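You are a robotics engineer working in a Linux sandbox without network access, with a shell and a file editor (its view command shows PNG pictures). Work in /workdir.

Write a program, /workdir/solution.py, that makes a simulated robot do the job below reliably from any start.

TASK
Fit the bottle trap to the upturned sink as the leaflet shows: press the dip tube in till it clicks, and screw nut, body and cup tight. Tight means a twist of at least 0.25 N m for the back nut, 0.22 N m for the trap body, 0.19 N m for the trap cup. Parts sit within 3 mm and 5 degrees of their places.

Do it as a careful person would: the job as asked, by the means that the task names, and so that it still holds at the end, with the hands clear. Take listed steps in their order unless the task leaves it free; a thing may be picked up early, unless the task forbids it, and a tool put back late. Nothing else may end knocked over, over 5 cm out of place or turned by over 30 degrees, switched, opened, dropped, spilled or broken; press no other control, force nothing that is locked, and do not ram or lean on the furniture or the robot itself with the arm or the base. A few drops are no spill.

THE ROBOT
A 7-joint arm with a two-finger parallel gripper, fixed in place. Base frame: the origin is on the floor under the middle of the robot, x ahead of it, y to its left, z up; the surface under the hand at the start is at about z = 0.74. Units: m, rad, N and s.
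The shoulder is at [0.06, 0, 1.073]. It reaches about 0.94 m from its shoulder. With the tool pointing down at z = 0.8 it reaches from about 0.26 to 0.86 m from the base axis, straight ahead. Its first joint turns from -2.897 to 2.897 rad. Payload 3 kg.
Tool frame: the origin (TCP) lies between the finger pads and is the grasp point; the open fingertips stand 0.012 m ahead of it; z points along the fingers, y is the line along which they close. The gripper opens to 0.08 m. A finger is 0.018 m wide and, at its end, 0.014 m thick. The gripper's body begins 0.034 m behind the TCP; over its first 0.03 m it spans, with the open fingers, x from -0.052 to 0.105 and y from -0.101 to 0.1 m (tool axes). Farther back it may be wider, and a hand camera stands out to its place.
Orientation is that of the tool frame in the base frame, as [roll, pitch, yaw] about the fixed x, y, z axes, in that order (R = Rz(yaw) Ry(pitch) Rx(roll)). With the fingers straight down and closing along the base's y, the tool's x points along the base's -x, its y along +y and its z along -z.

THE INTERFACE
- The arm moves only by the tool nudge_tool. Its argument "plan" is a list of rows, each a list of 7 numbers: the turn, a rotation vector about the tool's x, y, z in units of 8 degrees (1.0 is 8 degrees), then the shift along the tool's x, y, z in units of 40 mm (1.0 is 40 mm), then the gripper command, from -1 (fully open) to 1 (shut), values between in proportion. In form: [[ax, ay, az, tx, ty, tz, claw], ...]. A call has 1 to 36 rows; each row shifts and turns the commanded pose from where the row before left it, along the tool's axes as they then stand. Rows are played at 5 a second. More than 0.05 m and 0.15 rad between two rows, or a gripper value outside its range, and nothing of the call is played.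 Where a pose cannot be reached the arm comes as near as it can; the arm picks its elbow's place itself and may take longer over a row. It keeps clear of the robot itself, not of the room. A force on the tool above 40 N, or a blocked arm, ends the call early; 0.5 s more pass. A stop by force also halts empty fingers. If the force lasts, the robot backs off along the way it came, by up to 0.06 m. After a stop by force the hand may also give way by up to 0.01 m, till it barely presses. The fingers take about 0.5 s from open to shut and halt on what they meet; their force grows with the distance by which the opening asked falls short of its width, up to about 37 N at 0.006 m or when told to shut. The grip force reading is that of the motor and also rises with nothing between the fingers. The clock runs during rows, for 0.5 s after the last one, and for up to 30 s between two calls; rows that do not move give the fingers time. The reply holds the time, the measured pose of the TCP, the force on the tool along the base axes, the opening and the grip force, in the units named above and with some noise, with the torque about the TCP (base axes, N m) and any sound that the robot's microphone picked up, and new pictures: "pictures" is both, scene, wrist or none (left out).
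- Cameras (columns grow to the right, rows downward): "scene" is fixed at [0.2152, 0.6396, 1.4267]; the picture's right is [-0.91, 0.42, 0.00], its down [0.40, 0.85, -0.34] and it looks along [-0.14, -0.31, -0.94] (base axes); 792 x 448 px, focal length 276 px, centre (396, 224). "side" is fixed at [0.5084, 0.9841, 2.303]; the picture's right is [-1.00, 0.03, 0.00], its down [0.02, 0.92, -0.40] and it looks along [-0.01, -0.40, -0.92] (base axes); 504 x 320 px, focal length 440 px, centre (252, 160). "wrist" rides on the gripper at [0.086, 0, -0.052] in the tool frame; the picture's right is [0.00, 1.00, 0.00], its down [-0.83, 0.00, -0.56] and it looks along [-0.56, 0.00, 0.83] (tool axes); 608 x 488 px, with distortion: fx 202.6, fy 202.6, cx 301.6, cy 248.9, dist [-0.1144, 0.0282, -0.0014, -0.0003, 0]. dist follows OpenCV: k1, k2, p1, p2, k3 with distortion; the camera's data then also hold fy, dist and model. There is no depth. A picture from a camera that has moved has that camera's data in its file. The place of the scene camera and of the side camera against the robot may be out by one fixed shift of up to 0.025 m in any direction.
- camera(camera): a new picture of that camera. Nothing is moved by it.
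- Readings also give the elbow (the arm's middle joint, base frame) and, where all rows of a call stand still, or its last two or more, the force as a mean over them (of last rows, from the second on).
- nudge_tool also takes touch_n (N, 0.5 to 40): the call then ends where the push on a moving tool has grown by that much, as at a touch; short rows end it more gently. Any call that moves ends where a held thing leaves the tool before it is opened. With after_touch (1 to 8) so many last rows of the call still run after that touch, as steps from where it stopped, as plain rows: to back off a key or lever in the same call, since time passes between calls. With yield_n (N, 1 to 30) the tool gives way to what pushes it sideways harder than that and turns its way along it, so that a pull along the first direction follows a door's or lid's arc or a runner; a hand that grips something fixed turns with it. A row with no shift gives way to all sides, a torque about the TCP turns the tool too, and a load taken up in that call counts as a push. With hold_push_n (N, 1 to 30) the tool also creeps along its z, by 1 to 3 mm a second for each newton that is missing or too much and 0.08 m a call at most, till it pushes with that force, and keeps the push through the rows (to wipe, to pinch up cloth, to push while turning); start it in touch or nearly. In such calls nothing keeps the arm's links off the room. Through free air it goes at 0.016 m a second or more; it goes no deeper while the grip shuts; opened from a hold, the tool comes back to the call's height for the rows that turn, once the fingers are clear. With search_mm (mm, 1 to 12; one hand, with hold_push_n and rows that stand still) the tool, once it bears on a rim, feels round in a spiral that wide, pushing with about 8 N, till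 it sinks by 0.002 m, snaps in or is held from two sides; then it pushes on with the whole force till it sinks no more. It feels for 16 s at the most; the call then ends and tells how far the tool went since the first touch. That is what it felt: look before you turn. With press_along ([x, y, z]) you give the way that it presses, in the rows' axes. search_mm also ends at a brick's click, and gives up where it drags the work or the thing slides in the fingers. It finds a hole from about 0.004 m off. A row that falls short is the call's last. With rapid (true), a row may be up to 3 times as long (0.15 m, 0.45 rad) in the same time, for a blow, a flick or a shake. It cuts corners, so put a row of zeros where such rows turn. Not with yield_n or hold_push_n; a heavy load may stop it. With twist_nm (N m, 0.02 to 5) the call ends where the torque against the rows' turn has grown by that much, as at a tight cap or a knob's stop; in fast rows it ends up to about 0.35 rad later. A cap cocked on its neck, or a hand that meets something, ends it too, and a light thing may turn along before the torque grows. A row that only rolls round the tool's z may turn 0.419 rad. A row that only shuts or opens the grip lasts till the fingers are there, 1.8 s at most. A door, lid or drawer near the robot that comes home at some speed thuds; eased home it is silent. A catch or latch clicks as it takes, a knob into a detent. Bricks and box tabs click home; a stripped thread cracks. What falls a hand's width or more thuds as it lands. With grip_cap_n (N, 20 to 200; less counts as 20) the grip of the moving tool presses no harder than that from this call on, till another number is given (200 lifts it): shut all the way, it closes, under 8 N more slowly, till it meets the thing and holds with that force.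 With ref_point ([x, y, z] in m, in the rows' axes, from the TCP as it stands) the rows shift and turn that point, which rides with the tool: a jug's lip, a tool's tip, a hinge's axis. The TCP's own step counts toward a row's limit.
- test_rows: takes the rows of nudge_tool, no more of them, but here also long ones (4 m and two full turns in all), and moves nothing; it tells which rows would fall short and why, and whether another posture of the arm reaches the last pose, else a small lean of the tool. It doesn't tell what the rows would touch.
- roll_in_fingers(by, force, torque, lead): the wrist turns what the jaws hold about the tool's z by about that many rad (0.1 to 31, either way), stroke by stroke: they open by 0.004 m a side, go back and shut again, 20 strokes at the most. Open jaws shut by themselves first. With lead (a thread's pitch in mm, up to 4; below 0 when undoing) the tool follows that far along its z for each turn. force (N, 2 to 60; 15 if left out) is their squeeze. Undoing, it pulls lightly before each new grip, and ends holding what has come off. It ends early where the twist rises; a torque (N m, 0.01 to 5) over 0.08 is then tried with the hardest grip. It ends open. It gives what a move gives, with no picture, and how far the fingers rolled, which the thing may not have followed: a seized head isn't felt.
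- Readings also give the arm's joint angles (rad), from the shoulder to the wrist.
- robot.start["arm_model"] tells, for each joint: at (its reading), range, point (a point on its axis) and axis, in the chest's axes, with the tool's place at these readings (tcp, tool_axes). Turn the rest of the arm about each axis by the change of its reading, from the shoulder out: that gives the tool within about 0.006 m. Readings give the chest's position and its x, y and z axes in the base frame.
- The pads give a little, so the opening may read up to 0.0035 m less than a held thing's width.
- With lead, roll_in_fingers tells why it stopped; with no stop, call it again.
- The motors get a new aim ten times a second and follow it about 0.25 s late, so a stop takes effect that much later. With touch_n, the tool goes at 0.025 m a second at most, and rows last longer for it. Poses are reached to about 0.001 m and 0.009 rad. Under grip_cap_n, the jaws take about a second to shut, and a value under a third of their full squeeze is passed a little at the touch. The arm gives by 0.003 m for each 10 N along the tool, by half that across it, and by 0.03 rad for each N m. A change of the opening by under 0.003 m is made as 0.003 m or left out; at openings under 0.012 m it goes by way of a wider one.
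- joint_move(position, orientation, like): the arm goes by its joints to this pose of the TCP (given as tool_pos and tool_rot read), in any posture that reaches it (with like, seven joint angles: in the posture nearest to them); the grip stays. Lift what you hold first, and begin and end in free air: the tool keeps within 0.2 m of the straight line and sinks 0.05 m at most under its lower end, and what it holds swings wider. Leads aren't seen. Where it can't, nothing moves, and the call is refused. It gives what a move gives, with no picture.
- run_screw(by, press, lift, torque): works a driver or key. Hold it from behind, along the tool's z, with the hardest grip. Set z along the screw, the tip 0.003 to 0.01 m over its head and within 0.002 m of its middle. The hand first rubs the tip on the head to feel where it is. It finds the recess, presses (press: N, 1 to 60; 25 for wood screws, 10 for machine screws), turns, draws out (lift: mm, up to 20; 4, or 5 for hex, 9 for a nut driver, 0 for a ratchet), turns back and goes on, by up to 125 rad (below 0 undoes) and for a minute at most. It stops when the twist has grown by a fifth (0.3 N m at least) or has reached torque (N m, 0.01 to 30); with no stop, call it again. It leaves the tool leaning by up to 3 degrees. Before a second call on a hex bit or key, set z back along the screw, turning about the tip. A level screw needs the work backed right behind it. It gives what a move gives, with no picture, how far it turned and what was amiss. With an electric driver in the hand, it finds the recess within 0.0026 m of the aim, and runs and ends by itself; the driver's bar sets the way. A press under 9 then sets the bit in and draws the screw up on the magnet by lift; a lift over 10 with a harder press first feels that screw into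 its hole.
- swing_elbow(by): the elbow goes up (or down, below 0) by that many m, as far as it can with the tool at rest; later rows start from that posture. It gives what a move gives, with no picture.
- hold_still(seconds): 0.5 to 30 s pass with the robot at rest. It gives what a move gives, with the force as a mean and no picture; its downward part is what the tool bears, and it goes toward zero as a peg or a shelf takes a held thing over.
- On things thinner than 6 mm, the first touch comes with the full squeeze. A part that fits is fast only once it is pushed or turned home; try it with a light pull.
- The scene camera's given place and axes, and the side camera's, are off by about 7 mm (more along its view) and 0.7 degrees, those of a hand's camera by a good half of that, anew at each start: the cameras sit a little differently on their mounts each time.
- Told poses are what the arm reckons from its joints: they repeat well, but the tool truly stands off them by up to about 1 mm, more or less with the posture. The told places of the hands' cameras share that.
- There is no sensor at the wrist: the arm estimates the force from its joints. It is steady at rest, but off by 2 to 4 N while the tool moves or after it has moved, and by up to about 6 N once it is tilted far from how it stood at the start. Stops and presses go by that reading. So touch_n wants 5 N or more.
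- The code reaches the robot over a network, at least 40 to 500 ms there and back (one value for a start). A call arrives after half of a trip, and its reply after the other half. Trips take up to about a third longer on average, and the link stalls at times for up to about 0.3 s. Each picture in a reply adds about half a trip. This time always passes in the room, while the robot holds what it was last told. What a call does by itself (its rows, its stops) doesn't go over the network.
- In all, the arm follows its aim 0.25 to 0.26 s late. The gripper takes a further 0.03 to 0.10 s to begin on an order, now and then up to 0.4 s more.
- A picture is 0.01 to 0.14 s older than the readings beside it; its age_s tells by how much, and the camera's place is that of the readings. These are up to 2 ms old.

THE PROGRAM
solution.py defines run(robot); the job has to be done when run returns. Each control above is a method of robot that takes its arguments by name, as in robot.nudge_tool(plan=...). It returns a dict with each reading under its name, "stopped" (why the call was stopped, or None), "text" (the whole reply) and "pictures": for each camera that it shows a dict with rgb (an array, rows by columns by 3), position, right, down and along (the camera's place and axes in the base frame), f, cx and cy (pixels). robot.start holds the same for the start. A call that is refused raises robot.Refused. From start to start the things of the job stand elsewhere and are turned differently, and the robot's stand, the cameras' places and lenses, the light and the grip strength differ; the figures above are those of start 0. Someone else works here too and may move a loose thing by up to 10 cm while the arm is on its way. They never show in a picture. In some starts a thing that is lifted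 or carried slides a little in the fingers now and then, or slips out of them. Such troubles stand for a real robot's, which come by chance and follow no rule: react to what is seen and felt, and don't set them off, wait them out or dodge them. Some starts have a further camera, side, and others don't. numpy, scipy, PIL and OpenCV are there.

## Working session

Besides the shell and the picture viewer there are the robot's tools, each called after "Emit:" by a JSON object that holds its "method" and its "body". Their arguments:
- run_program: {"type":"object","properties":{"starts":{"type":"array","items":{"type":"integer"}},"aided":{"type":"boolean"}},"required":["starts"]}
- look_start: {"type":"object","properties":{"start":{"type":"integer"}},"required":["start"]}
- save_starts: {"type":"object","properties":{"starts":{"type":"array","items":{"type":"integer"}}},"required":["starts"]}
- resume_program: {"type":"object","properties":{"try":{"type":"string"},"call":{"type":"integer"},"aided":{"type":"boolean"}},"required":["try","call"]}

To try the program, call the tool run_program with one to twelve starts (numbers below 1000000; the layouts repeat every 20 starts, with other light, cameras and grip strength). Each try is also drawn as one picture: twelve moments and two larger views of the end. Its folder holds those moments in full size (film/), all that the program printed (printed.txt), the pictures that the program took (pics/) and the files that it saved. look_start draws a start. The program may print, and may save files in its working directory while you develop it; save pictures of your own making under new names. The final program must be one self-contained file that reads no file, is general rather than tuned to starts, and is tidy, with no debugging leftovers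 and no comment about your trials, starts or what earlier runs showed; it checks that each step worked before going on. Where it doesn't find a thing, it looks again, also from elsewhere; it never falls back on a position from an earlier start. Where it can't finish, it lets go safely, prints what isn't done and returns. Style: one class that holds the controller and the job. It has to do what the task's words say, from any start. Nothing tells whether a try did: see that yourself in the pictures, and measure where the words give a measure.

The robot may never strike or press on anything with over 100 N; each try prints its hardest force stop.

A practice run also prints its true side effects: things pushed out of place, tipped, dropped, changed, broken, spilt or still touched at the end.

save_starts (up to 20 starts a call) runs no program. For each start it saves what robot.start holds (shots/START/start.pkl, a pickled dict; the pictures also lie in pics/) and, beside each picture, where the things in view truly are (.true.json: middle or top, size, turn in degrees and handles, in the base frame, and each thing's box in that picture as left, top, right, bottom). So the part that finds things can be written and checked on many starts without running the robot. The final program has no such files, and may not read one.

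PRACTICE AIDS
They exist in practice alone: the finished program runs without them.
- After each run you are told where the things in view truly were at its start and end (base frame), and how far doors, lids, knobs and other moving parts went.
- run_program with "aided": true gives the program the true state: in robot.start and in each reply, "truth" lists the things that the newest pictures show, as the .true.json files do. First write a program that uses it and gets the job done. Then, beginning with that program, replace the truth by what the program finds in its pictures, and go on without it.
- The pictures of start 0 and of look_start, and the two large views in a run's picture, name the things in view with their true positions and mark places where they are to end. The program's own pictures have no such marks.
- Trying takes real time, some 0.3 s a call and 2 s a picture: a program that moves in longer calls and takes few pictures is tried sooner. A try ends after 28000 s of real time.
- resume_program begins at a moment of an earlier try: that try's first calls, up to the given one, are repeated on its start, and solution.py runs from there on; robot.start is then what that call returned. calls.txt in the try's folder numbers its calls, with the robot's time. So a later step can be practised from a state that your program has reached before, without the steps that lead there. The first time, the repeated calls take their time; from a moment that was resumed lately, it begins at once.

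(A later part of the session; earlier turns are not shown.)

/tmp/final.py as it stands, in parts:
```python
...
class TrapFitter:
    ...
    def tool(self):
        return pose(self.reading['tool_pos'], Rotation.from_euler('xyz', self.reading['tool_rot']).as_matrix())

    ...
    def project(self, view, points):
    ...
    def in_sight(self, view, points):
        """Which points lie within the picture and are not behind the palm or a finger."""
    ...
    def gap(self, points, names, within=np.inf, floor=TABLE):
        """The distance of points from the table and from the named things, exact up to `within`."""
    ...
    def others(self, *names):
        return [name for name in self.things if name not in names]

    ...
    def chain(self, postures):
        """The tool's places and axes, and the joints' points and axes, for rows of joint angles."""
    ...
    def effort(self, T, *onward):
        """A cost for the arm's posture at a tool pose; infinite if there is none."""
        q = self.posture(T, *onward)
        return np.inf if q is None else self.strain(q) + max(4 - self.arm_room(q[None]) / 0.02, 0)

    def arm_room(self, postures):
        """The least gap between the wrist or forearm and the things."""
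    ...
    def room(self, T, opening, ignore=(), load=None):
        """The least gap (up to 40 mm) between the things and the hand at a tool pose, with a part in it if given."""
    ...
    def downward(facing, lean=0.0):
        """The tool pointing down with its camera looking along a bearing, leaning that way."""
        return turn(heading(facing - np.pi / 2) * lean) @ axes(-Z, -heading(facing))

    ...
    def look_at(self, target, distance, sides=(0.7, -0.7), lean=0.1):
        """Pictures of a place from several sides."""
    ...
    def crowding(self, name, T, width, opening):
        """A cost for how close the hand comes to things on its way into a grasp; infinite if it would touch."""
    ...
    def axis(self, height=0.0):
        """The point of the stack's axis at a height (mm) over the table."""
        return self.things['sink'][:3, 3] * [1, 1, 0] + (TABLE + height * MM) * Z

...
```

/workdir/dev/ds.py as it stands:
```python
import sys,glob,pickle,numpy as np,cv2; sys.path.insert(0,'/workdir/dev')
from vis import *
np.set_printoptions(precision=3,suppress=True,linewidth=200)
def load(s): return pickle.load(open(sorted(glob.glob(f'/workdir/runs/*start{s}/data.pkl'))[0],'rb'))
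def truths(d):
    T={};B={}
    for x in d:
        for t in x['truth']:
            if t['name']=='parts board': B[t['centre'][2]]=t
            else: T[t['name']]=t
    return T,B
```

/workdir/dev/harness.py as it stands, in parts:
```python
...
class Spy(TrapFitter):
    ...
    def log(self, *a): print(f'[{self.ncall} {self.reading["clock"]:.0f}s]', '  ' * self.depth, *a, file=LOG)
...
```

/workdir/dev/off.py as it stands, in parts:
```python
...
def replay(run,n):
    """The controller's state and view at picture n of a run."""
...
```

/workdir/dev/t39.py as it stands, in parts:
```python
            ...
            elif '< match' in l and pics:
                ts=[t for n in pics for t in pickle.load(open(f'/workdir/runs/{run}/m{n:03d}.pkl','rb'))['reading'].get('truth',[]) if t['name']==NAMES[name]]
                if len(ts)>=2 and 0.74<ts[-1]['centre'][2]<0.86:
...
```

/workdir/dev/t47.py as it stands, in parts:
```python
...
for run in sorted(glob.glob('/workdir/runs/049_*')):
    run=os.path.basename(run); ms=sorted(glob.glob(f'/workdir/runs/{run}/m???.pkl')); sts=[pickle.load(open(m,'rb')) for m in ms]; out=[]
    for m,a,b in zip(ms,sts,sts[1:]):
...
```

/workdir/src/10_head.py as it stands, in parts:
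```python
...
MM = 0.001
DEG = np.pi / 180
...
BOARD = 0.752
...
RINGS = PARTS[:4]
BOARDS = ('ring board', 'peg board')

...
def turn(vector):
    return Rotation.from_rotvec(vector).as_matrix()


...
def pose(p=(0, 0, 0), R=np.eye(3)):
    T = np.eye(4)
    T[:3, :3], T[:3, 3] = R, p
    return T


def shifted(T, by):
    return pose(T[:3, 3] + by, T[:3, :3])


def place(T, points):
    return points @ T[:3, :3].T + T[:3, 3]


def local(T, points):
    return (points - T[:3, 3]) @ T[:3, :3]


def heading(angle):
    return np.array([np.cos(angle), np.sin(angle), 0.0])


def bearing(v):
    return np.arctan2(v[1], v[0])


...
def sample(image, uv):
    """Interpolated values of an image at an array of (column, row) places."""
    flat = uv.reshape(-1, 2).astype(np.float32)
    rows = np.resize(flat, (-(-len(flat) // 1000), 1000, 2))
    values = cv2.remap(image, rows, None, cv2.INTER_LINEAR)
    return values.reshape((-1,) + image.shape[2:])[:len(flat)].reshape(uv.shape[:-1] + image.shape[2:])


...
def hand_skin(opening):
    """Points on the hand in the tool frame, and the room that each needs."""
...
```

```bash
cd /workdir; cat > dev/t50.py <<'E'
from off import *
run='052_start41'
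for n in range(100,200):
    m=pickle.load(open(f'/workdir/runs/{run}/m{n:03d}.pkl','rb'))
    if m['call']==463: break
f,v=replay(run,n); f.aim=f.tool; f.opening=0.056
print(n,f.joints,{k:T[:3,3] for k,T in f.things.items()})
qs=np.array([0.31,0.07,0.04,2.53,-1.75,-0.05,1.20])
p,R,_,_=f.chain(qs[None]); print(p, f.room(pose(p[0],R[0]),0.056), f.arm_room(qs[None]))
pts,need=hand_skin(0.056)
for k in f.things: print(k,(f.gap(place(pose(p[0],R[0]),pts),[k],0.1,-1)-need).min())
class Stop(Exception): pass
def swing(T,q,h=3):
    print('swing',T[:3,3],q)
    for s in np.linspace(0,1,11):
        qq=f.joints+(q-f.joints)*s; p,R,_,_=f.chain(qq[None]); print('  ',qq,p[0]*1000,'%.0f'%(1000*f.room(pose(p[0],R[0]),0.056)))
    raise Stop
f.swing=swing
def mv(goal,*a,**k): print('move',goal[:3,3]); raise Stop
f.move=mv
for region in [f.things['ring board'][:3,3], f.axis()]:
    try: f.look_at(region*(X+Y)+BOARD*Z,0.3,(0.7,-0.7),lean=0)
    except Stop: pass
E
cd dev; python t50.py
```

```text
120 [ 0.04  0.08 -0.21  2.68 -2.27 -0.38  1.22] {'sink': array([0.38, 0.37, 0.74]), 'leaflet': array([0.63, 0.62, 0.74]), 'ring board': array([0.2 , 0.63, 0.74]), 'peg board': array([0.63, 0.19, 0.74]), 'cup': array([0.7 , 0.18, 0.75]), 'seal': array([0.38, 0.37, 0.83]), 'washer': array([0.38, 0.37, 0.83]), 'nut': array([0.38, 0.37, 0.84]), 'gasket': array([0.38, 0.37, 0.87]), 'body': array([0.38, 0.37, 0.86])}
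[[0.46 0.25 0.91]] -0.00525 0.21102831078028045
sink 0.042898286614254204
leaflet 1.8864380066557602
ring board 1.8864380066557602
peg board 0.14728417351829654
cup 1.8864380066557602
seal 0.08946609348083827
washer 0.08678604097685322
nut 0.07507241725130398
gasket 0.05559102727311477
body -0.00525
swing [0.17 0.61 1.08] [ 1.38  0.2   0.02  1.79 -0.    1.15  0.83]
   [ 0.04  0.08 -0.21  2.68 -2.27 -0.38  1.22] [369.19  66.77 867.28] 40
   [ 0.17  0.1  -0.19  2.59 -2.04 -0.22  1.18] [444.67 109.82 880.35] 40
   [ 0.31  0.11 -0.16  2.5  -1.82 -0.07  1.14] [504.93 162.86 904.08] 40
   [ 0.44  0.12 -0.14  2.41 -1.59  0.08  1.1 ] [545.36 223.13 934.01] 40
   [ 0.57  0.13 -0.12  2.32 -1.36  0.23  1.07] [563.16 287.59 965.28] 34
   [ 0.71  0.14 -0.09  2.23 -1.14  0.39  1.03] [557.   353.5  993.74] 40
   [ 0.84  0.16 -0.07  2.14 -0.91  0.54  0.99] [ 526.45  418.54 1016.79] 26
   [ 0.98  0.17 -0.05  2.05 -0.68  0.69  0.95] [ 471.41  480.32 1034.03] 40
   [ 1.11  0.18 -0.03  1.96 -0.46  0.85  0.91] [ 392.18  535.71 1047.27] 40
   [ 1.24  0.19 -0.    1.87 -0.23  1.    0.87] [ 290.03  580.14 1060.21] 40
   [ 1.38  0.2   0.02  1.79 -0.    1.15  0.83] [ 168.26  607.71 1077.57] 40
swing [0.3  0.36 1.05] [ 0.99 -0.37  0.04  2.56 -0.2   0.85  1.08]
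   [ 0.04  0.08 -0.21  2.68 -2.27 -0.38  1.22] [369.19  66.77 867.28] 40
   [ 0.13  0.04 -0.18  2.66 -2.06 -0.25  1.21] [414.87 102.48 883.45] 40
   [ 0.23 -0.01 -0.16  2.65 -1.86 -0.13  1.19] [450.69 137.87 905.46] 40
   [ 0.32 -0.05 -0.13  2.64 -1.65 -0.01  1.18] [475.14 172.13 930.7 ] 40
   [ 0.42 -0.1  -0.11  2.63 -1.44  0.11  1.16] [487.38 204.69 956.5 ] 37
   [ 0.51 -0.14 -0.09  2.62 -1.24  0.23  1.15] [487.12 235.31 980.51] 34
   [ 0.61 -0.19 -0.06  2.6  -1.03  0.36  1.14] [ 474.43  264.05 1001.05] 39
   [ 0.7  -0.23 -0.04  2.59 -0.82  0.48  1.12] [ 449.49  291.11 1017.35] 40
   [ 0.8  -0.28 -0.01  2.58 -0.61  0.6   1.11] [ 412.53  316.55 1029.62] 40
   [ 0.89 -0.32  0.01  2.57 -0.41  0.72  1.09] [ 363.82  340.01 1039.05] 40
   [ 0.99 -0.37  0.04  2.56 -0.2   0.85  1.08] [ 303.84  360.47 1047.6 ] 40
```

```bash
cd /workdir; grep -E 'left the tool|passed its' runs/052_start48/log.txt | grep '\] *\. ' | cut -c1-200; grep -v '\] *\. ' runs/052_start48/log.txt | awk '/> install nut/{f=1} f' | grep -v '< match' | cut -c1-200 | head -50
```

```text
[41 86s]        . joint 0  p [341.9 497.  849.7] e [0. 0. 0.] F [ 2.3 -1.3  0.6] tz -0.08 op 0.0 q 1.07 0.45 0.01 2.05 -0.18 0.77 -0.57  stopped: the held thing left the tool; the commanded pose is no
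[57 120s]        . joint 0  p [439.2 413.7 939.2] e [0. 0. 0.] F [ 2.8 -1.4  0.3] tz -0.19 op 0.0 q 0.84 0.49 0.01 1.69 -0.04 1.47 -0.05  stopped: the held thing left the tool; the commanded pose is n
[138 271s]        . nudge 1  p [438.1 420.4 838.9] e [0. 0. 0.] F [ 0.2 -1.   0.2] tz -0.11 op 5.0 q 0.82 0.48 0.02 2.02 -0.07 0.82 -1.93  stopped in row 1: the force on the tool passed its limit at 4
[220 444s]        . joint 0  p [466.3 405.9 935.6] e [0. 0. 0.] F [-0.7  1.   0.6] tz 0.12 op 0.0 q 0.76 0.29 0.04 2.04 -0.11 0.90 -1.31  stopped: the held thing left the tool; the commanded pose is n
[293 574s]        . joint 0  p [446.3 458.7 916.1] e [0. 0. 0.] F [-0.4  0.6  0.7] tz -0.08 op 0.0 q 0.84 0.35 0.03 2.02 0.02 0.77 -1.37  stopped: the held thing left the tool; the commanded pose is n
[278 546s]  > install nut
[278 546s]    > fetch nut
[278 546s]      > locate nut
[278 546s]        > look_closely nut [376.1 654.8 757.6]
[282 554s]        < look_closely = [0.796,[373.8 652.4 752. ]]  (8s)
[282 554s]      < locate = None nut at [376.  654.4 758.1] tilt 25.1 (8s)
[282 554s]      < plan_grasp nut = plan(cost 2.1 slant 10 h 20 op 67 skew 0)  (0s)
[282 554s]      > pick nut plan(cost 2.1 slant 10 h 20 op 67 skew 0)
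[291 569s]        < check_load view = None nut at [376.2 654.4 796.8] tilt 25.0 load [ 2.9 -0.  19.9] axis [-17.4   0.  -98.5] (0s)
[292 571s]      < pick = None  (15s)
[292 571s]    < fetch = None  (24s)
[292 571s]    > set_on nut
[292 571s]      > hover nut
[293 574s]      < hover = RAISED RuntimeError('the held thing left the tool; the commanded pose is now the measured one')  (4s)
[293 574s]    < set_on = RAISED RuntimeError('the held thing left the tool; the commanded pose is now the measured one')  (4s)
[293 574s]    > let_go
[295 577s]    < let_go = None  (3s)
[295 577s]    > fetch nut
[295 577s]      > locate nut
[295 577s]        > look_closely nut [447.  457.5 825.8]
[299 583s]        < look_closely = [0.061,[416.  480.1 848.9]]  (8s)
[303 590s]        > look_closely nut [506.2 527.7 750. ]
[307 599s]        < look_closely = [0.801,[506.1 527.6 742.2]]  (9s)
[307 599s]      < locate = None nut at [506.1 528.  748.5] tilt 3.4 (24s)
[307 599s]      < plan_grasp nut = None  (0s)
[307 599s]      < plan_grasp nut = None  (0s)
[307 599s]      < plan_grasp nut = None  (0s)
[307 599s]      < plan_grasp nut = None  (0s)
[307 599s]      > drag nut
[307 599s]      < drag = RAISED RuntimeError('the nut cannot be reached where it lies')  (1s)
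[307 599s]    < fetch = RAISED RuntimeError('the nut cannot be reached where it lies')  (26s)
[307 599s]    > let_go
[309 605s]    < let_go = None  (3s)
[309 605s]    > fetch nut
[309 605s]      > locate nut
[309 605s]        > look_closely nut [506.1 528.  748.5]
[313 610s]        < look_closely = [0.807,[506.1 527.6 742.2]]  (7s)
[313 610s]      < locate = None nut at [506.1 528.  748.6] tilt 3.4 (7s)
[313 610s]      < plan_grasp nut = None  (0s)
[313 610s]      < plan_grasp nut = None  (0s)
[313 610s]      < plan_grasp nut = None  (0s)
[313 610s]      < plan_grasp nut = None  (0s)
[313 610s]      > drag nut
[313 610s]      < drag = RAISED RuntimeError('the nut cannot be reached where it lies')  (1s)
[313 610s]    < fetch = RAISED RuntimeError('the nut cannot be reached where it lies')  (9s)
[313 610s]    > let_go
[315 617s]    < let_go = None  (3s)
[315 617s]    > fetch nut
[315 617s]      > locate nut
[315 617s]        > look_closely nut [506.1 528.  748.6]
```

View /workdir/runs/052_start48/film.png

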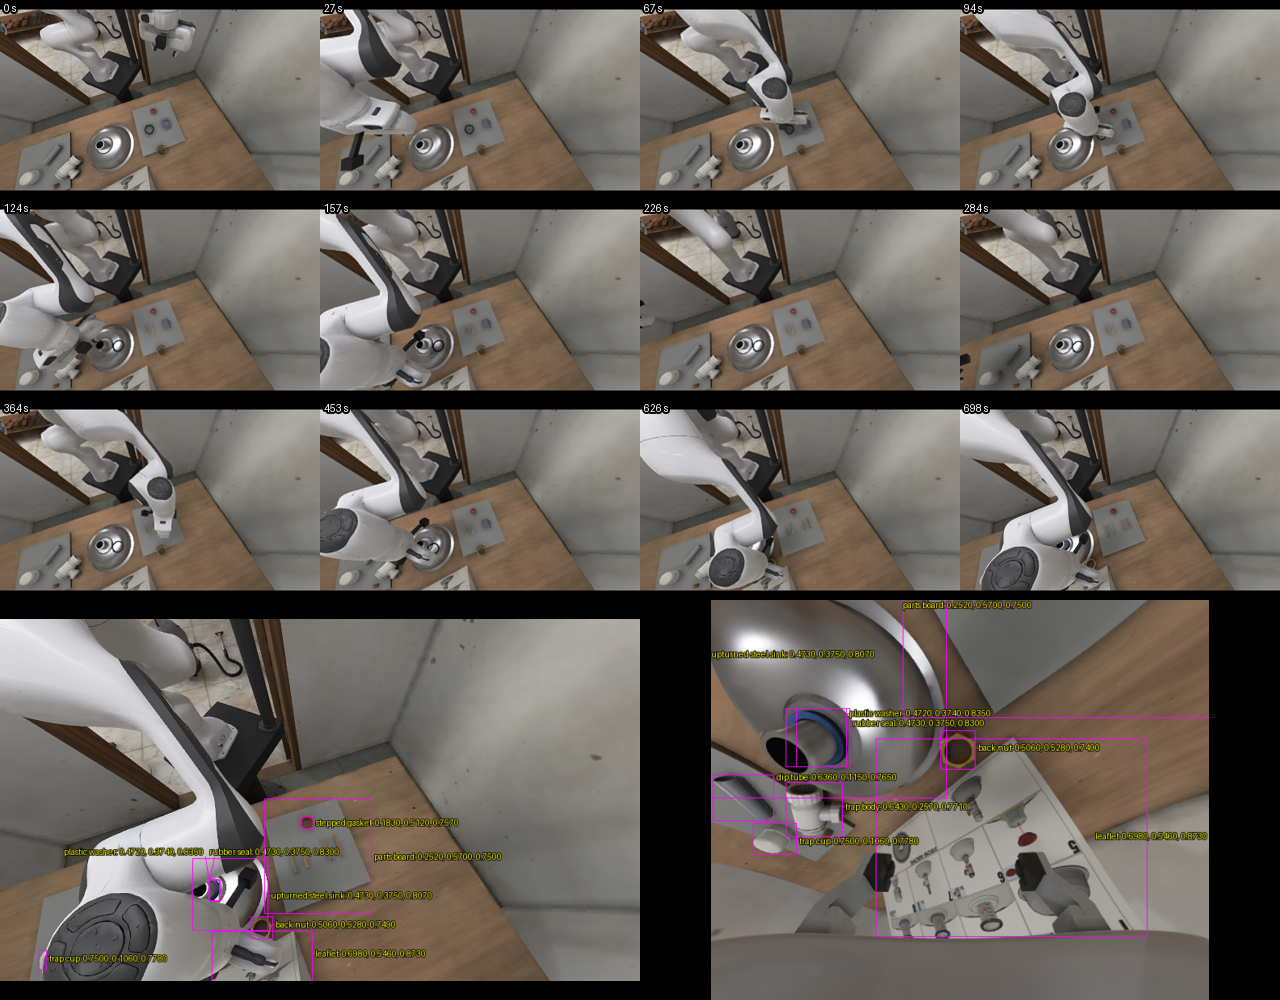

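```bash
cd /workdir; cat > dev/t51.py <<'E'
from off import *
run='052_start48'
n=int(sorted(glob.glob(f'/workdir/runs/{run}/m???.pkl'))[-1][-7:-4])
f,v=replay(run,n); f.aim=f.tool
print({k:(T[:3,3]*1000,round(bearing(T[:3,0])/DEG)) for k,T in f.things.items()})
name='nut'
print('in leaflet frame',local(f.things['leaflet'],f.centre(name))*1000, 'sink in leaflet',local(f.things['leaflet'],f.axis())*1000)
centre, skin = f.centre(name), place(f.things[name], f.shapes[name].skin[::3]); bottom=skin[:,2].min()
for k in f.things: print(k,'%.0f'%(1000*f.gap(skin,[k],0.06,-1).min()),end=', ')
print()
in_the_way=f.others(name)
for a in np.arange(16)*np.pi/8:
    stroke=heading(a)*0.07; swept=np.array([skin+stroke*k/3 for k in (1,2,3)])
    print('%.0f: %s'%(a/DEG,(np.minimum(f.gap(swept,in_the_way,0.06,-1),0.06).min(1)*1000).round()),end='; ')
print()
for facing in np.arange(12)*np.pi/6:
    row=[]
    for lean in (0.75,0.5,0.25,0,-0.25,-0.5,-0.75):
        tips=centre*(X+Y)+Z*(bottom+(1.5+9*abs(np.sin(lean)))*MM)
        low=pose(tips,f.downward(facing,lean))@pose(-12*MM*Z)
        c=f.crowding(name,low,0,0)
        row.append('%5.1f/%4.1f'%(c,f.effort(low) if c<np.inf else -1))
    print('%3.0f'%(facing/DEG),*row)
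E
cd dev; python t51.py
```

```text
{'sink': (array([473.01, 374.86, 740.  ]), 0), 'leaflet': (array([695.15, 536.57, 740.  ]), -41), 'ring board': (array([252.22, 570.73, 740.  ]), -47), 'peg board': (array([704.34, 109.27, 740.  ]), -45), 'body': (array([593.14, 251.5 , 766.19]), 77), 'cup': (array([750.19, 105.94, 752.52]), 0), 'tube': (array([587.18, 114.27, 764.46]), 90), 'gasket': (array([183.24, 512.2 , 752.  ]), 0), 'seal': (array([473.62, 374.79, 827.98]), -1), 'washer': (array([472.68, 374.53, 833.02]), 0), 'nut': (array([506.05, 527.5 , 741.51]), -19)}
in leaflet frame [-137.94 -129.68    8.5 ] sink in leaflet [ -63.39 -267.36   -0.  ]
sink 0, leaflet 6, ring board 47, peg board 1740, body 1740, cup 1740, tube 1740, gasket 1740, seal 1740, washer 1740, nut -0, 
0: [-1.  0. -1.]; 22: [-1.  0. -1.]; 45: [-1. -1.  2.]; 68: [-1. -1. -1.]; 90: [-1. -1. -1.]; 112: [-1. -1.  1.]; 135: [ 4.  3. -5.]; 158: [ 5.  4. -5.]; 180: [ 0.  0. -1.]; 202: [-0. -5. -5.]; 225: [ -5. -15. -17.]; 247: [ -5. -17. -17.]; 270: [ -5. -17. -17.]; 292: [ -5. -14. -17.]; 315: [-0. -5. -5.]; 337: [-0. -1. -1.]; 
  0   inf/-1.0   inf/-1.0   inf/-1.0   inf/-1.0   inf/-1.0   inf/-1.0   inf/-1.0
 30   inf/-1.0   inf/-1.0   inf/-1.0   inf/-1.0   inf/-1.0   inf/-1.0   inf/-1.0
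 60   inf/-1.0   inf/-1.0   inf/-1.0   inf/-1.0   inf/-1.0   inf/-1.0   inf/-1.0
 90   inf/-1.0   inf/-1.0   inf/-1.0   inf/-1.0   inf/-1.0   inf/-1.0   inf/-1.0
120   inf/-1.0   inf/-1.0   inf/-1.0   inf/-1.0   inf/-1.0   inf/-1.0   inf/-1.0
150   inf/-1.0   inf/-1.0   inf/-1.0   inf/-1.0   inf/-1.0   inf/-1.0   inf/-1.0
180   inf/-1.0   inf/-1.0   inf/-1.0   inf/-1.0   inf/-1.0   inf/-1.0   inf/-1.0
210   inf/-1.0   inf/-1.0   inf/-1.0   inf/-1.0   inf/-1.0   inf/-1.0   inf/-1.0
240   inf/-1.0   inf/-1.0   inf/-1.0   inf/-1.0   inf/-1.0   inf/-1.0   inf/-1.0
270   inf/-1.0   inf/-1.0   inf/-1.0   inf/-1.0   inf/-1.0   inf/-1.0   inf/-1.0
300   inf/-1.0   inf/-1.0   inf/-1.0   inf/-1.0   inf/-1.0   inf/-1.0   inf/-1.0
330   inf/-1.0   inf/-1.0   inf/-1.0   inf/-1.0   inf/-1.0   inf/-1.0   inf/-1.0
```

```bash
cd /workdir; cat >> dev/t51.py <<'E'
pts,need=hand_skin(0)
res=[]
for up in (2,7):
  for facing in np.arange(24)*np.pi/12:
    for lean in np.arange(-45,46,15)*DEG:
      for side in np.arange(-45,46,15)*DEG:
        R=f.downward(facing,lean)@turn(X*side)
        T=pose(centre*(X+Y),R)@pose(-12*MM*Z)
        T=shifted(T,Z*(bottom+up*MM-place(T,pts)[:,2].min()))
        g=(f.gap(place(T,pts),f.others(name),0.03,-1)-need).min()
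        res.append((g,up,facing/DEG,lean/DEG,side/DEG,T))
res.sort(key=lambda r:-r[0])
for r in res[:25]: print('%.1f'%(r[0]*1000),np.round(r[1:5]),f.effort(r[5]))
E
cd dev; python t51.py | tail -25
```

```text
3.3 [  7. 210. -30. -30.] 3.7516372931549062
3.1 [  7. 210. -45. -45.] 3.252594214937197
1.7 [ 7. 30. 30. 30.] 3.727166394536778
1.5 [  7. 285. -45.  45.] inf
1.3 [  7. 270.  45. -45.] 3.056709409719275
1.3 [ 7. 30. 15. 30.] 3.523979001494132
1.0 [ 7. 30. 45. 30.] 3.8091783983550798
0.6 [  2. 210. -45. -45.] 3.254434044079826
0.6 [  2. 150. -15. -30.] inf
0.6 [  2. 330.  15.  30.] inf
0.6 [ 2. 30. 15. 30.] 3.7141280470294
0.4 [  7. 285.  15. -30.] 3.967895450632949
0.3 [ 7. 30. 30. 45.] 3.194117441218652
0.3 [  7. 210. -30. -45.] 3.0081521190926295
-0.1 [  7. 135.  15. -30.] inf
-0.1 [  7. 315. -15.  30.] inf
-0.2 [  7. 225. -45. -45.] inf
-0.2 [ 2. 30. 45. 30.] 3.853394288588365
-0.3 [  2. 210. -30. -30.] inf
-0.3 [ 7. 30.  0. 15.] 3.7651518846963947
-1.0 [  2. 285. -45.  45.] inf
-1.1 [  2. 135.  15. -30.] inf
-1.1 [  2. 315. -15.  30.] inf
-1.2 [  7. 285.  30. -30.] 4.046880979978663
-1.2 [  2. 270.  45. -45.] 3.054419985444902
```

```bash
cd /workdir; cat > dev/slips.py <<'E'
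import glob,re,sys,numpy as np
tot=0
for d in sorted(glob.glob('/workdir/runs/0*')):
    n=int(d.split('/')[-1][:3])
    if n<int(sys.argv[1]) or n in (50,51): continue
    try: L=open(d+'/log.txt').read().split('\n')
    except: continue
    tot+=1; part=None; phase=None; sink=None
    for i,l in enumerate(L):
        m=re.search(r'> install (\w+)',l)
        if m: part=m.group(1)
        m=re.search(r'> (pick|hover|put_down|measure_chamfer|screw|comb|press)\b',l)
        if m: phase=m.group(1)
        m=re.search(r'sink at \[([^\]]*)\]',l)
        if m: sink=np.array(m.group(1).split(),float)
        if 'left the tool' in l and re.search(r'\] +\. ',l):
            p=np.array(re.search(r' p \[([^\]]*)\]',l).group(1).split(),float)
            end=None
            for k in L[i:]:
                m=re.search(r'< (locate|seen_on_stack) = (None|True) (\w+) at \[([^\]]*)\] tilt ([\d.]+)',k)
                if m and m.group(3)==part: end=(np.array(m.group(4).split(),float),float(m.group(5))); break
                if '< locate = RAISED' in k: break
            fitted=any('> install' in k for k in L[i:]) or any('< install = None' in k for k in L[i:])
            s=f'{d.split("/")[-1]:12s} {part:6s} {phase:9.9s} {l.split(". ")[1][:5]} z {p[2]-740:4.0f} r_sink {np.linalg.norm((p-sink)[:2]) if sink is not None else 0:4.0f}'
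            if end: s+=f' -> moved {np.linalg.norm((end[0]-p)[:2]):4.0f} r_sink {np.linalg.norm((end[0]-sink)[:2]):4.0f} reach {np.linalg.norm(end[0][:2]):4.0f} tilt {end[1]:3.0f}'
            print(s,'' if fitted else 'NOT FITTED')
print(tot,'runs')
E
python dev/slips.py 40
```

```text
040_start2   tube   measure_c joint z   88 r_sink  225 NOT FITTED
040_start2   tube   hover     nudge z  257 r_sink  261 NOT FITTED
040_start4   gasket hover     joint z  177 r_sink   95 -> moved   96 r_sink    0 reach  496 tilt   1 
041_start2   nut    pick      nudge z   70 r_sink  212 -> moved  212 r_sink    0 reach  577 tilt   0 
041_start2   nut    hover     nudge z  175 r_sink  199 -> moved  199 r_sink    0 reach  577 tilt   0 
042_start26  body   pick      nudge z   73 r_sink  336 -> moved  328 r_sink   14 reach  640 tilt   0 
042_start26  tube   hover     nudge z  312 r_sink  293 -> moved  292 r_sink    1 reach  651 tilt   1 
044_start24  seal   pick      nudge z   61 r_sink  308 -> moved  308 r_sink    0 reach  495 tilt   0 
044_start24  nut    hover     joint z  185 r_sink   34 NOT FITTED
044_start28  body   pick      nudge z  150 r_sink  243 -> moved  244 r_sink   13 reach  592 tilt   0 
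044_start28  body   hover     nudge z  240 r_sink  245 -> moved  245 r_sink   13 reach  592 tilt   0 
044_start30  tube   measure_c joint z  114 r_sink  289 -> moved  289 r_sink    1 reach  594 tilt   1 Traceback (most recent call last):
  File "/workdir/dev/slips.py", line 24, in <module>
    s=f'{d.split("/")[-1]:12s} {part:6s} {phase:9.9s} {l.split(". ")[1][:5]} z {p[2]-740:4.0f} r_sink {np.linalg.norm((p-sink)[:2]) if sink is not None else 0:4.0f}'
                               ^^^^^^^^^
TypeError: unsupported format string passed to NoneType.__format__
```

```bash
cd /workdir; sed -i "s/= (None|True) (\\\\w+) at/= (?!False)(.*?)(\\\\w+) at/; s/part=None; phase=None/part='?'; phase='?'/" dev/slips.py; python dev/slips.py 40
```

```text
040_start2   tube   measure_c joint z   88 r_sink  225 NOT FITTED
040_start2   tube   hover     nudge z  257 r_sink  261 NOT FITTED
040_start4   gasket hover     joint z  177 r_sink   95 -> moved   96 r_sink    0 reach  496 tilt   1 
041_start2   nut    pick      nudge z   70 r_sink  212 -> moved  212 r_sink    0 reach  577 tilt   0 
041_start2   nut    hover     nudge z  175 r_sink  199 -> moved  199 r_sink    0 reach  577 tilt   0 
042_start26  body   pick      nudge z   73 r_sink  336 -> moved  328 r_sink   14 reach  640 tilt   0 
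042_start26  tube   hover     nudge z  312 r_sink  293 -> moved  292 r_sink    1 reach  651 tilt   1 
044_start24  seal   pick      nudge z   61 r_sink  308 -> moved  308 r_sink    0 reach  495 tilt   0 
044_start24  nut    hover     joint z  185 r_sink   34 NOT FITTED
044_start28  body   pick      nudge z  150 r_sink  243 -> moved  244 r_sink   13 reach  592 tilt   0 
044_start28  body   hover     nudge z  240 r_sink  245 -> moved  245 r_sink   13 reach  592 tilt   0 
044_start30  tube   measure_c joint z  114 r_sink  289 -> moved  289 r_sink    1 reach  594 tilt   1 
046_start33  ?      pick      nudge z  135 r_sink   79 NOT FITTED
046_start33  ?      pick      joint z  148 r_sink  156 NOT FITTED
046_start38  ?      put_down  joint z  216 r_sink  338 NOT FITTED
046_start39  ?      pick      joint z  105 r_sink  439 NOT FITTED
047_start38  gasket pick      nudge z  171 r_sink    1 -> moved    3 r_sink    3 reach  537 tilt  16 NOT FITTED
047_start39  tube   put_down  joint z  253 r_sink  250 -> moved   43 r_sink  232 reach  643 tilt  86 NOT FITTED
048_start3   ?      pick      nudge z   29 r_sink  385 NOT FITTED
049_start32  gasket pick      nudge z   29 r_sink  309 -> moved    0 r_sink  309 reach  618 tilt   0 
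049_start33  body   pick      nudge z   69 r_sink  253 -> moved  109 r_sink  353 reach  751 tilt  89 
049_start38  gasket hover     joint z  148 r_sink  271 -> moved   53 r_sink  317 reach  589 tilt 180 
049_start38  gasket put_down  nudge z   74 r_sink  308 -> moved   44 r_sink  342 reach  594 tilt 180 
049_start38  gasket put_down  joint z   83 r_sink  457 -> moved   59 r_sink  475 reach  653 tilt 180 
049_start38  body   hover     nudge z  210 r_sink  462 -> moved    3 r_sink  461 reach  636 tilt   0 
049_start38  tube   pick      nudge z   60 r_sink  285 -> moved   37 r_sink  307 reach  699 tilt  90 
049_start39  tube   hover     nudge z  269 r_sink  312 -> moved   53 r_sink  284 reach  814 tilt  90 
049_start39  cup    hover     nudge z  204 r_sink  434 -> moved  186 r_sink  509 reach  974 tilt  93 NOT FITTED
052_start41  tube   measure_c joint z  135 r_sink  453 -> moved  675 r_sink  252 reach  506 tilt  84 NOT FITTED
052_start42  body   pick      nudge z  150 r_sink  413 -> moved   11 r_sink  403 reach  610 tilt   0 
052_start42  body   pick      nudge z  144 r_sink  414 -> moved   11 r_sink  411 reach  609 tilt   0 
052_start42  tube   measure_c joint z  139 r_sink  464 -> moved  213 r_sink  272 reach  479 tilt  90 
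052_start43  washer pick      nudge z   69 r_sink  363 -> moved   10 r_sink  366 reach  677 tilt   0 
052_start46  nut    hover     joint z  184 r_sink    0 -> moved    0 r_sink    0 reach  653 tilt   0 
052_start46  body   pick      nudge z  142 r_sink  311 -> moved   10 r_sink  303 reach  672 tilt   0 
052_start48  seal   hover     joint z  110 r_sink  179 -> moved   16 r_sink  184 reach  619 tilt   0 
052_start48  seal   hover     joint z  199 r_sink   51 -> moved   27 r_sink   70 reach  627 tilt  13 
052_start48  seal   hover     joint z  196 r_sink   32 -> moved   20 r_sink   51 reach  634 tilt  14 
052_start48  nut    hover     joint z  176 r_sink   88 -> moved   92 r_sink  157 reach  731 tilt   3 NOT FITTED
58 runs
```

```bash
cd /workdir; n=$(grep -n 'was blocked' runs/052_start42/log.txt | head -1 | cut -d: -f1); sed -n "$((n-22)),$((n+3))p" runs/052_start42/log.txt | grep -v '< match' | cut -c1-230; python - <<'E'
import glob,re,numpy as np
Q=[];src=[]
for d in sorted(glob.glob('/workdir/runs/0[45]*')):
    if int(d.split('/')[-1][:3])<47: continue
    try: L=open(d+'/log.txt').read().split('\n')
    except: continue
    ph=None
    for l in L:
        m=re.search(r'> (\w+)',l)
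        if m: ph=m.group(1)
        m=re.search(r' q ((?:-?[\d.]+ ){7})',l)
        if m: Q.append(np.array(m.group(1).split(),float)); src.append(ph)
Q=np.array(Q); src=np.array(src); print(len(Q))
np.set_printoptions(precision=2,suppress=True,linewidth=200)
for p in (0,0.1,1,50,99,99.9,100): print(p,np.percentile(Q,p,axis=0))
from collections import Counter
for nm,m in (('j6<0.1',Q[:,5]<0.1),('j6<-0.1',Q[:,5]<-0.1),('|j5|>1.6',abs(Q[:,4])>1.6),('j4>2.75',Q[:,3]>2.75),('|j3|>0.8',abs(Q[:,2])>0.8)): print(nm,Counter(src[m]).most_common(8))
E
python - <<'E'
import pickle
st=pickle.load(open('/workdir/shots/0/start.pkl','rb')); print(st['arm_model']['range'])
E
```

```text
[410 835s]        . joint 0  p [375.4 356.  999.5] e [-0.1 -0.   0.1] F [ 1.4  1.6 -0.7] tz 0.07 op 63.5 q 0.85 -0.18 -0.03 2.52 0.21 0.67 -0.91   
[411 836s]        . joint 0  p [375.8 356.  961.2] e [ 0.3 -0.  -0.3] F [0.6 0.7 0.3] tz 0.03 op 63.5 q 0.86 -0.10 -0.03 2.55 0.25 0.56 -0.95   
[412 837s]        . nudge 1 {'pictures': 'wrist'} p [375.7 355.9 961.4] e [ 0.2 -0.1 -0.1] F [0.7 0.8 0.1] tz 0.03 op 63.5 q 0.86 -0.10 -0.03 2.55 0.25 0.56 -0.95   
[413 838s]        . nudge 1  p [375.3 355.8 991.4] e [-0.4 -0.1 -0. ] F [ 0.1  0.7 -0.5] tz 0.05 op 63.5 q 0.85 -0.16 -0.03 2.52 0.22 0.64 -0.92   
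[414 841s]        . joint 0  p [287.2 422.5 991.2] e [ 0.3 -0.3 -0.2] F [-0.4  0.   1.1] tz 0.12 op 63.5 q 1.05 -0.14 0.06 2.49 -0.25 0.69 1.12   
[415 842s]        . joint 0  p [287.2 422.6 961.5] e [ 0.3 -0.2  0. ] F [1.3 0.2 1.9] tz 0.14 op 63.5 q 1.04 -0.08 0.07 2.51 -0.28 0.61 1.16   
[416 843s]        . nudge 1 {'pictures': 'wrist'} p [287.1 422.6 961.5] e [ 0.2 -0.2  0. ] F [1.3 0.3 2. ] tz 0.13 op 63.5 q 1.04 -0.08 0.07 2.51 -0.28 0.61 1.16   
[416 843s]        > look_closely tube [536.7 235.  764.6]
[417 846s]          . nudge 2  p [ 287.2  422.3 1015.4] e [ 0.1 -0.3 -0.2] F [ 1.   0.7 -0.9] tz -0.05 op 63.5 q 1.04 -0.18 0.07 2.46 -0.22 0.75 1.10   
[418 848s]          . joint 0  p [ 522.3  234.4 1015. ] e [ 0.1  0.1 -0.6] F [0.  1.3 0.6] tz -0.03 op 63.5 q 0.71 -0.05 -0.23 2.30 -0.11 0.83 0.85   
[419 850s]          . joint 0  p [522.  234.1 955.7] e [-0.2 -0.2  0.1] F [-1.3  1.2  0.9] tz -0.07 op 63.5 q 0.70 0.05 -0.22 2.36 -0.10 0.67 0.84   
[420 851s]          . joint 0  p [522.2 234.2 895.4] e [-0.  -0.1 -0.2] F [-0.2  1.   0.6] tz 0.05 op 63.5 q 0.53 0.17 -0.05 2.38 -0.13 0.52 0.87   
[421 852s]          . nudge 1 {'pictures': 'wrist'} p [522.1 234.4 895.5] e [-0.1  0.1 -0.1] F [-0.1  1.   0.7] tz 0.09 op 63.5 q 0.53 0.17 -0.05 2.38 -0.13 0.52 0.87   
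[422 855s]          . joint 0  p [535.4 220.  895.8] e [ 0.4 -0.6  0.2] F [ 0.1  0.9 -0.2] tz 0.02 op 63.5 q 0.42 0.18 0.01 2.37 0.13 0.52 -0.80   
[423 856s]          . nudge 1 {'pictures': 'wrist'} p [535.3 220.1 895.7] e [ 0.3 -0.5  0.1] F [ 0.2  0.9 -0.2] tz 0.03 op 63.5 q 0.42 0.18 0.01 2.37 0.13 0.52 -0.80   
[423 856s]        < look_closely = [0.374,[524.7 282.6 770. ]]  (9s)
[423 856s]        > look_closely tube [167.6 263.7 759.4]
[424 860s]          . joint 0  p [177.  225.2 884.7] e [-0.6 -0.1 -0.3] F [ 0.9  1.1 -0.7] tz 0.08 op 63.5 q 0.34 -0.16 0.26 2.92 -2.21 -0.39 1.16   
[425 861s]          . nudge 1 {'pictures': 'wrist'} p [177.8 225.4 884.6] e [ 0.2  0.1 -0.4] F [ 1.5  1.  -0.3] tz 0.08 op 63.5 q 0.33 -0.15 0.27 2.91 -2.22 -0.39 1.18   
[426 864s]          . joint 0  p [ 57.9 352.1 875.6] e [0. 0. 0.] F [ 0.5  0.6 -0.7] tz 0.05 op 63.5 q 0.72 -0.08 0.53 2.96 -1.13 -0.24 0.29  stopped: the arm was blocked (arm near the robot's body); the commanded pose is now the 
[426 864s]        < look_closely = RAISED RuntimeError("the arm was blocked (arm near the robot's body); the commanded pose is now the measured one")  (6s)
[426 864s]      < locate = RAISED RuntimeError("the arm was blocked (arm near the robot's body); the commanded pose is now the measured one") unknown (154s)
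[426 864s]    < fetch = RAISED RuntimeError("the arm was blocked (arm near the robot's body); the commanded pose is now the measured one")  (154s)
21899
0 [-1.32 -0.63 -1.16  0.61 -2.57 -0.57 -3.46]
0.1 [-1.2  -0.58 -0.56  0.73 -2.39 -0.46 -3.17]
1 [-0.73 -0.42 -0.35  0.92 -1.78 -0.22 -2.78]
50 [0.83 0.29 0.   2.19 0.01 0.65 0.09]
99 [1.59 1.15 0.48 2.81 1.72 1.73 1.71]
99.9 [1.94 1.28 0.92 2.91 2.47 1.98 1.88]
100 [2.29 1.36 1.95 2.96 2.71 2.2  1.96]
j6<0.1 [(np.str_('look_closely'), 213), (np.str_('pick'), 137), (np.str_('survey'), 38), (np.str_('put_down'), 30), (np.str_('hover'), 18), (np.str_('let_go'), 11), (np.str_('measure_chamfer'), 3), (np.str_('locate_sink'), 1)]
j6<-0.1 [(np.str_('look_closely'), 202), (np.str_('put_down'), 25), (np.str_('pick'), 13), (np.str_('let_go'), 4)]
|j5|>1.6 [(np.str_('look_closely'), 204), (np.str_('pick'), 199), (np.str_('put_down'), 90), (np.str_('let_go'), 8), (np.str_('measure_chamfer'), 2)]
j4>2.75 [(np.str_('look_closely'), 320), (np.str_('seen_on_stack'), 44), (np.str_('hover'), 30), (np.str_('survey'), 24), (np.str_('measure_chamfer'), 18), (np.str_('pick'), 18), (np.str_('let_go'), 6), (np.str_('put_down'), 1)]
|j3|>0.8 [(np.str_('look_closely'), 25), (np.str_('put_down'), 2)]
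[[-2.86234, 2.86234], [-1.72788, 1.72788], [-2.86234, 2.86234], [0.10472, 3.03687], [-2.86234, 2.86234], [-0.57596, 3.12414], [-3.64774, 2.07694]]
```

```bash
cd /workdir; cat > dev/t52.py <<'E'
from off import *
ims=[]
for run in [f'052_start{s}' for s in range(40,50)]+['049_start32','049_start33','049_start34','049_start35','049_start38','049_start39']:
    st=pickle.load(open(glob.glob(f'/workdir/runs/{run}/s_seal_*.pkl')[0],'rb')) if 0 else None
    vs=[replay(run,n) for n in (2,3,4)]
    f,_=replay(run,14); 
    views=[v for _,v in vs]; keep=f.things; f.things={}
    line=np.arange(-0.9,0.9,0.006); L=keep['leaflet']; s=keep['sink'][:3,3]
    R=turn(Z*(bearing(keep['ring board'][:3,3]-keep['peg board'][:3,3])-np.pi))
    cells=s+np.stack(np.broadcast_arrays(line,line[70:-40,None][::-1],0),-1)@R.T
    tot=np.zeros(cells.shape); cnt=np.zeros(cells.shape[:2])
    for v in views:
        w=f.in_sight(v,cells)/np.linalg.norm(cells-v.tool[:3,3],axis=-1)**6
        tot+=sample(v.rgb.astype(np.float32),f.project(v,cells))*w[...,None]; cnt+=w
    im=(tot/np.maximum(cnt,1e-9)[...,None])[...,::-1].astype('uint8').copy()
    r=np.linalg.norm(cells[...,:2],axis=-1); im[abs(r-0.97)<0.003]=(0,0,255); im[abs(r-0.7)<0.003]=(0,255,255); im[abs(r-0.28)<0.003]=(0,0,255)
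    d=(cells-s)@R[:,1]; im[abs(d+0.2)<0.003]=(0,255,0)
    cv2.putText(im,run[-2:]+' %.0f'%((bearing(R[:,0])-bearing(L[:3,0]))/DEG),(4,14),0,0.5,(0,255,255),1); ims.append(im)
cv2.imwrite('a.png',np.vstack([np.hstack(ims[i:i+4]) for i in range(0,16,4)]))
E
cd dev; python t52.py | head
```

```text
(no output)
```

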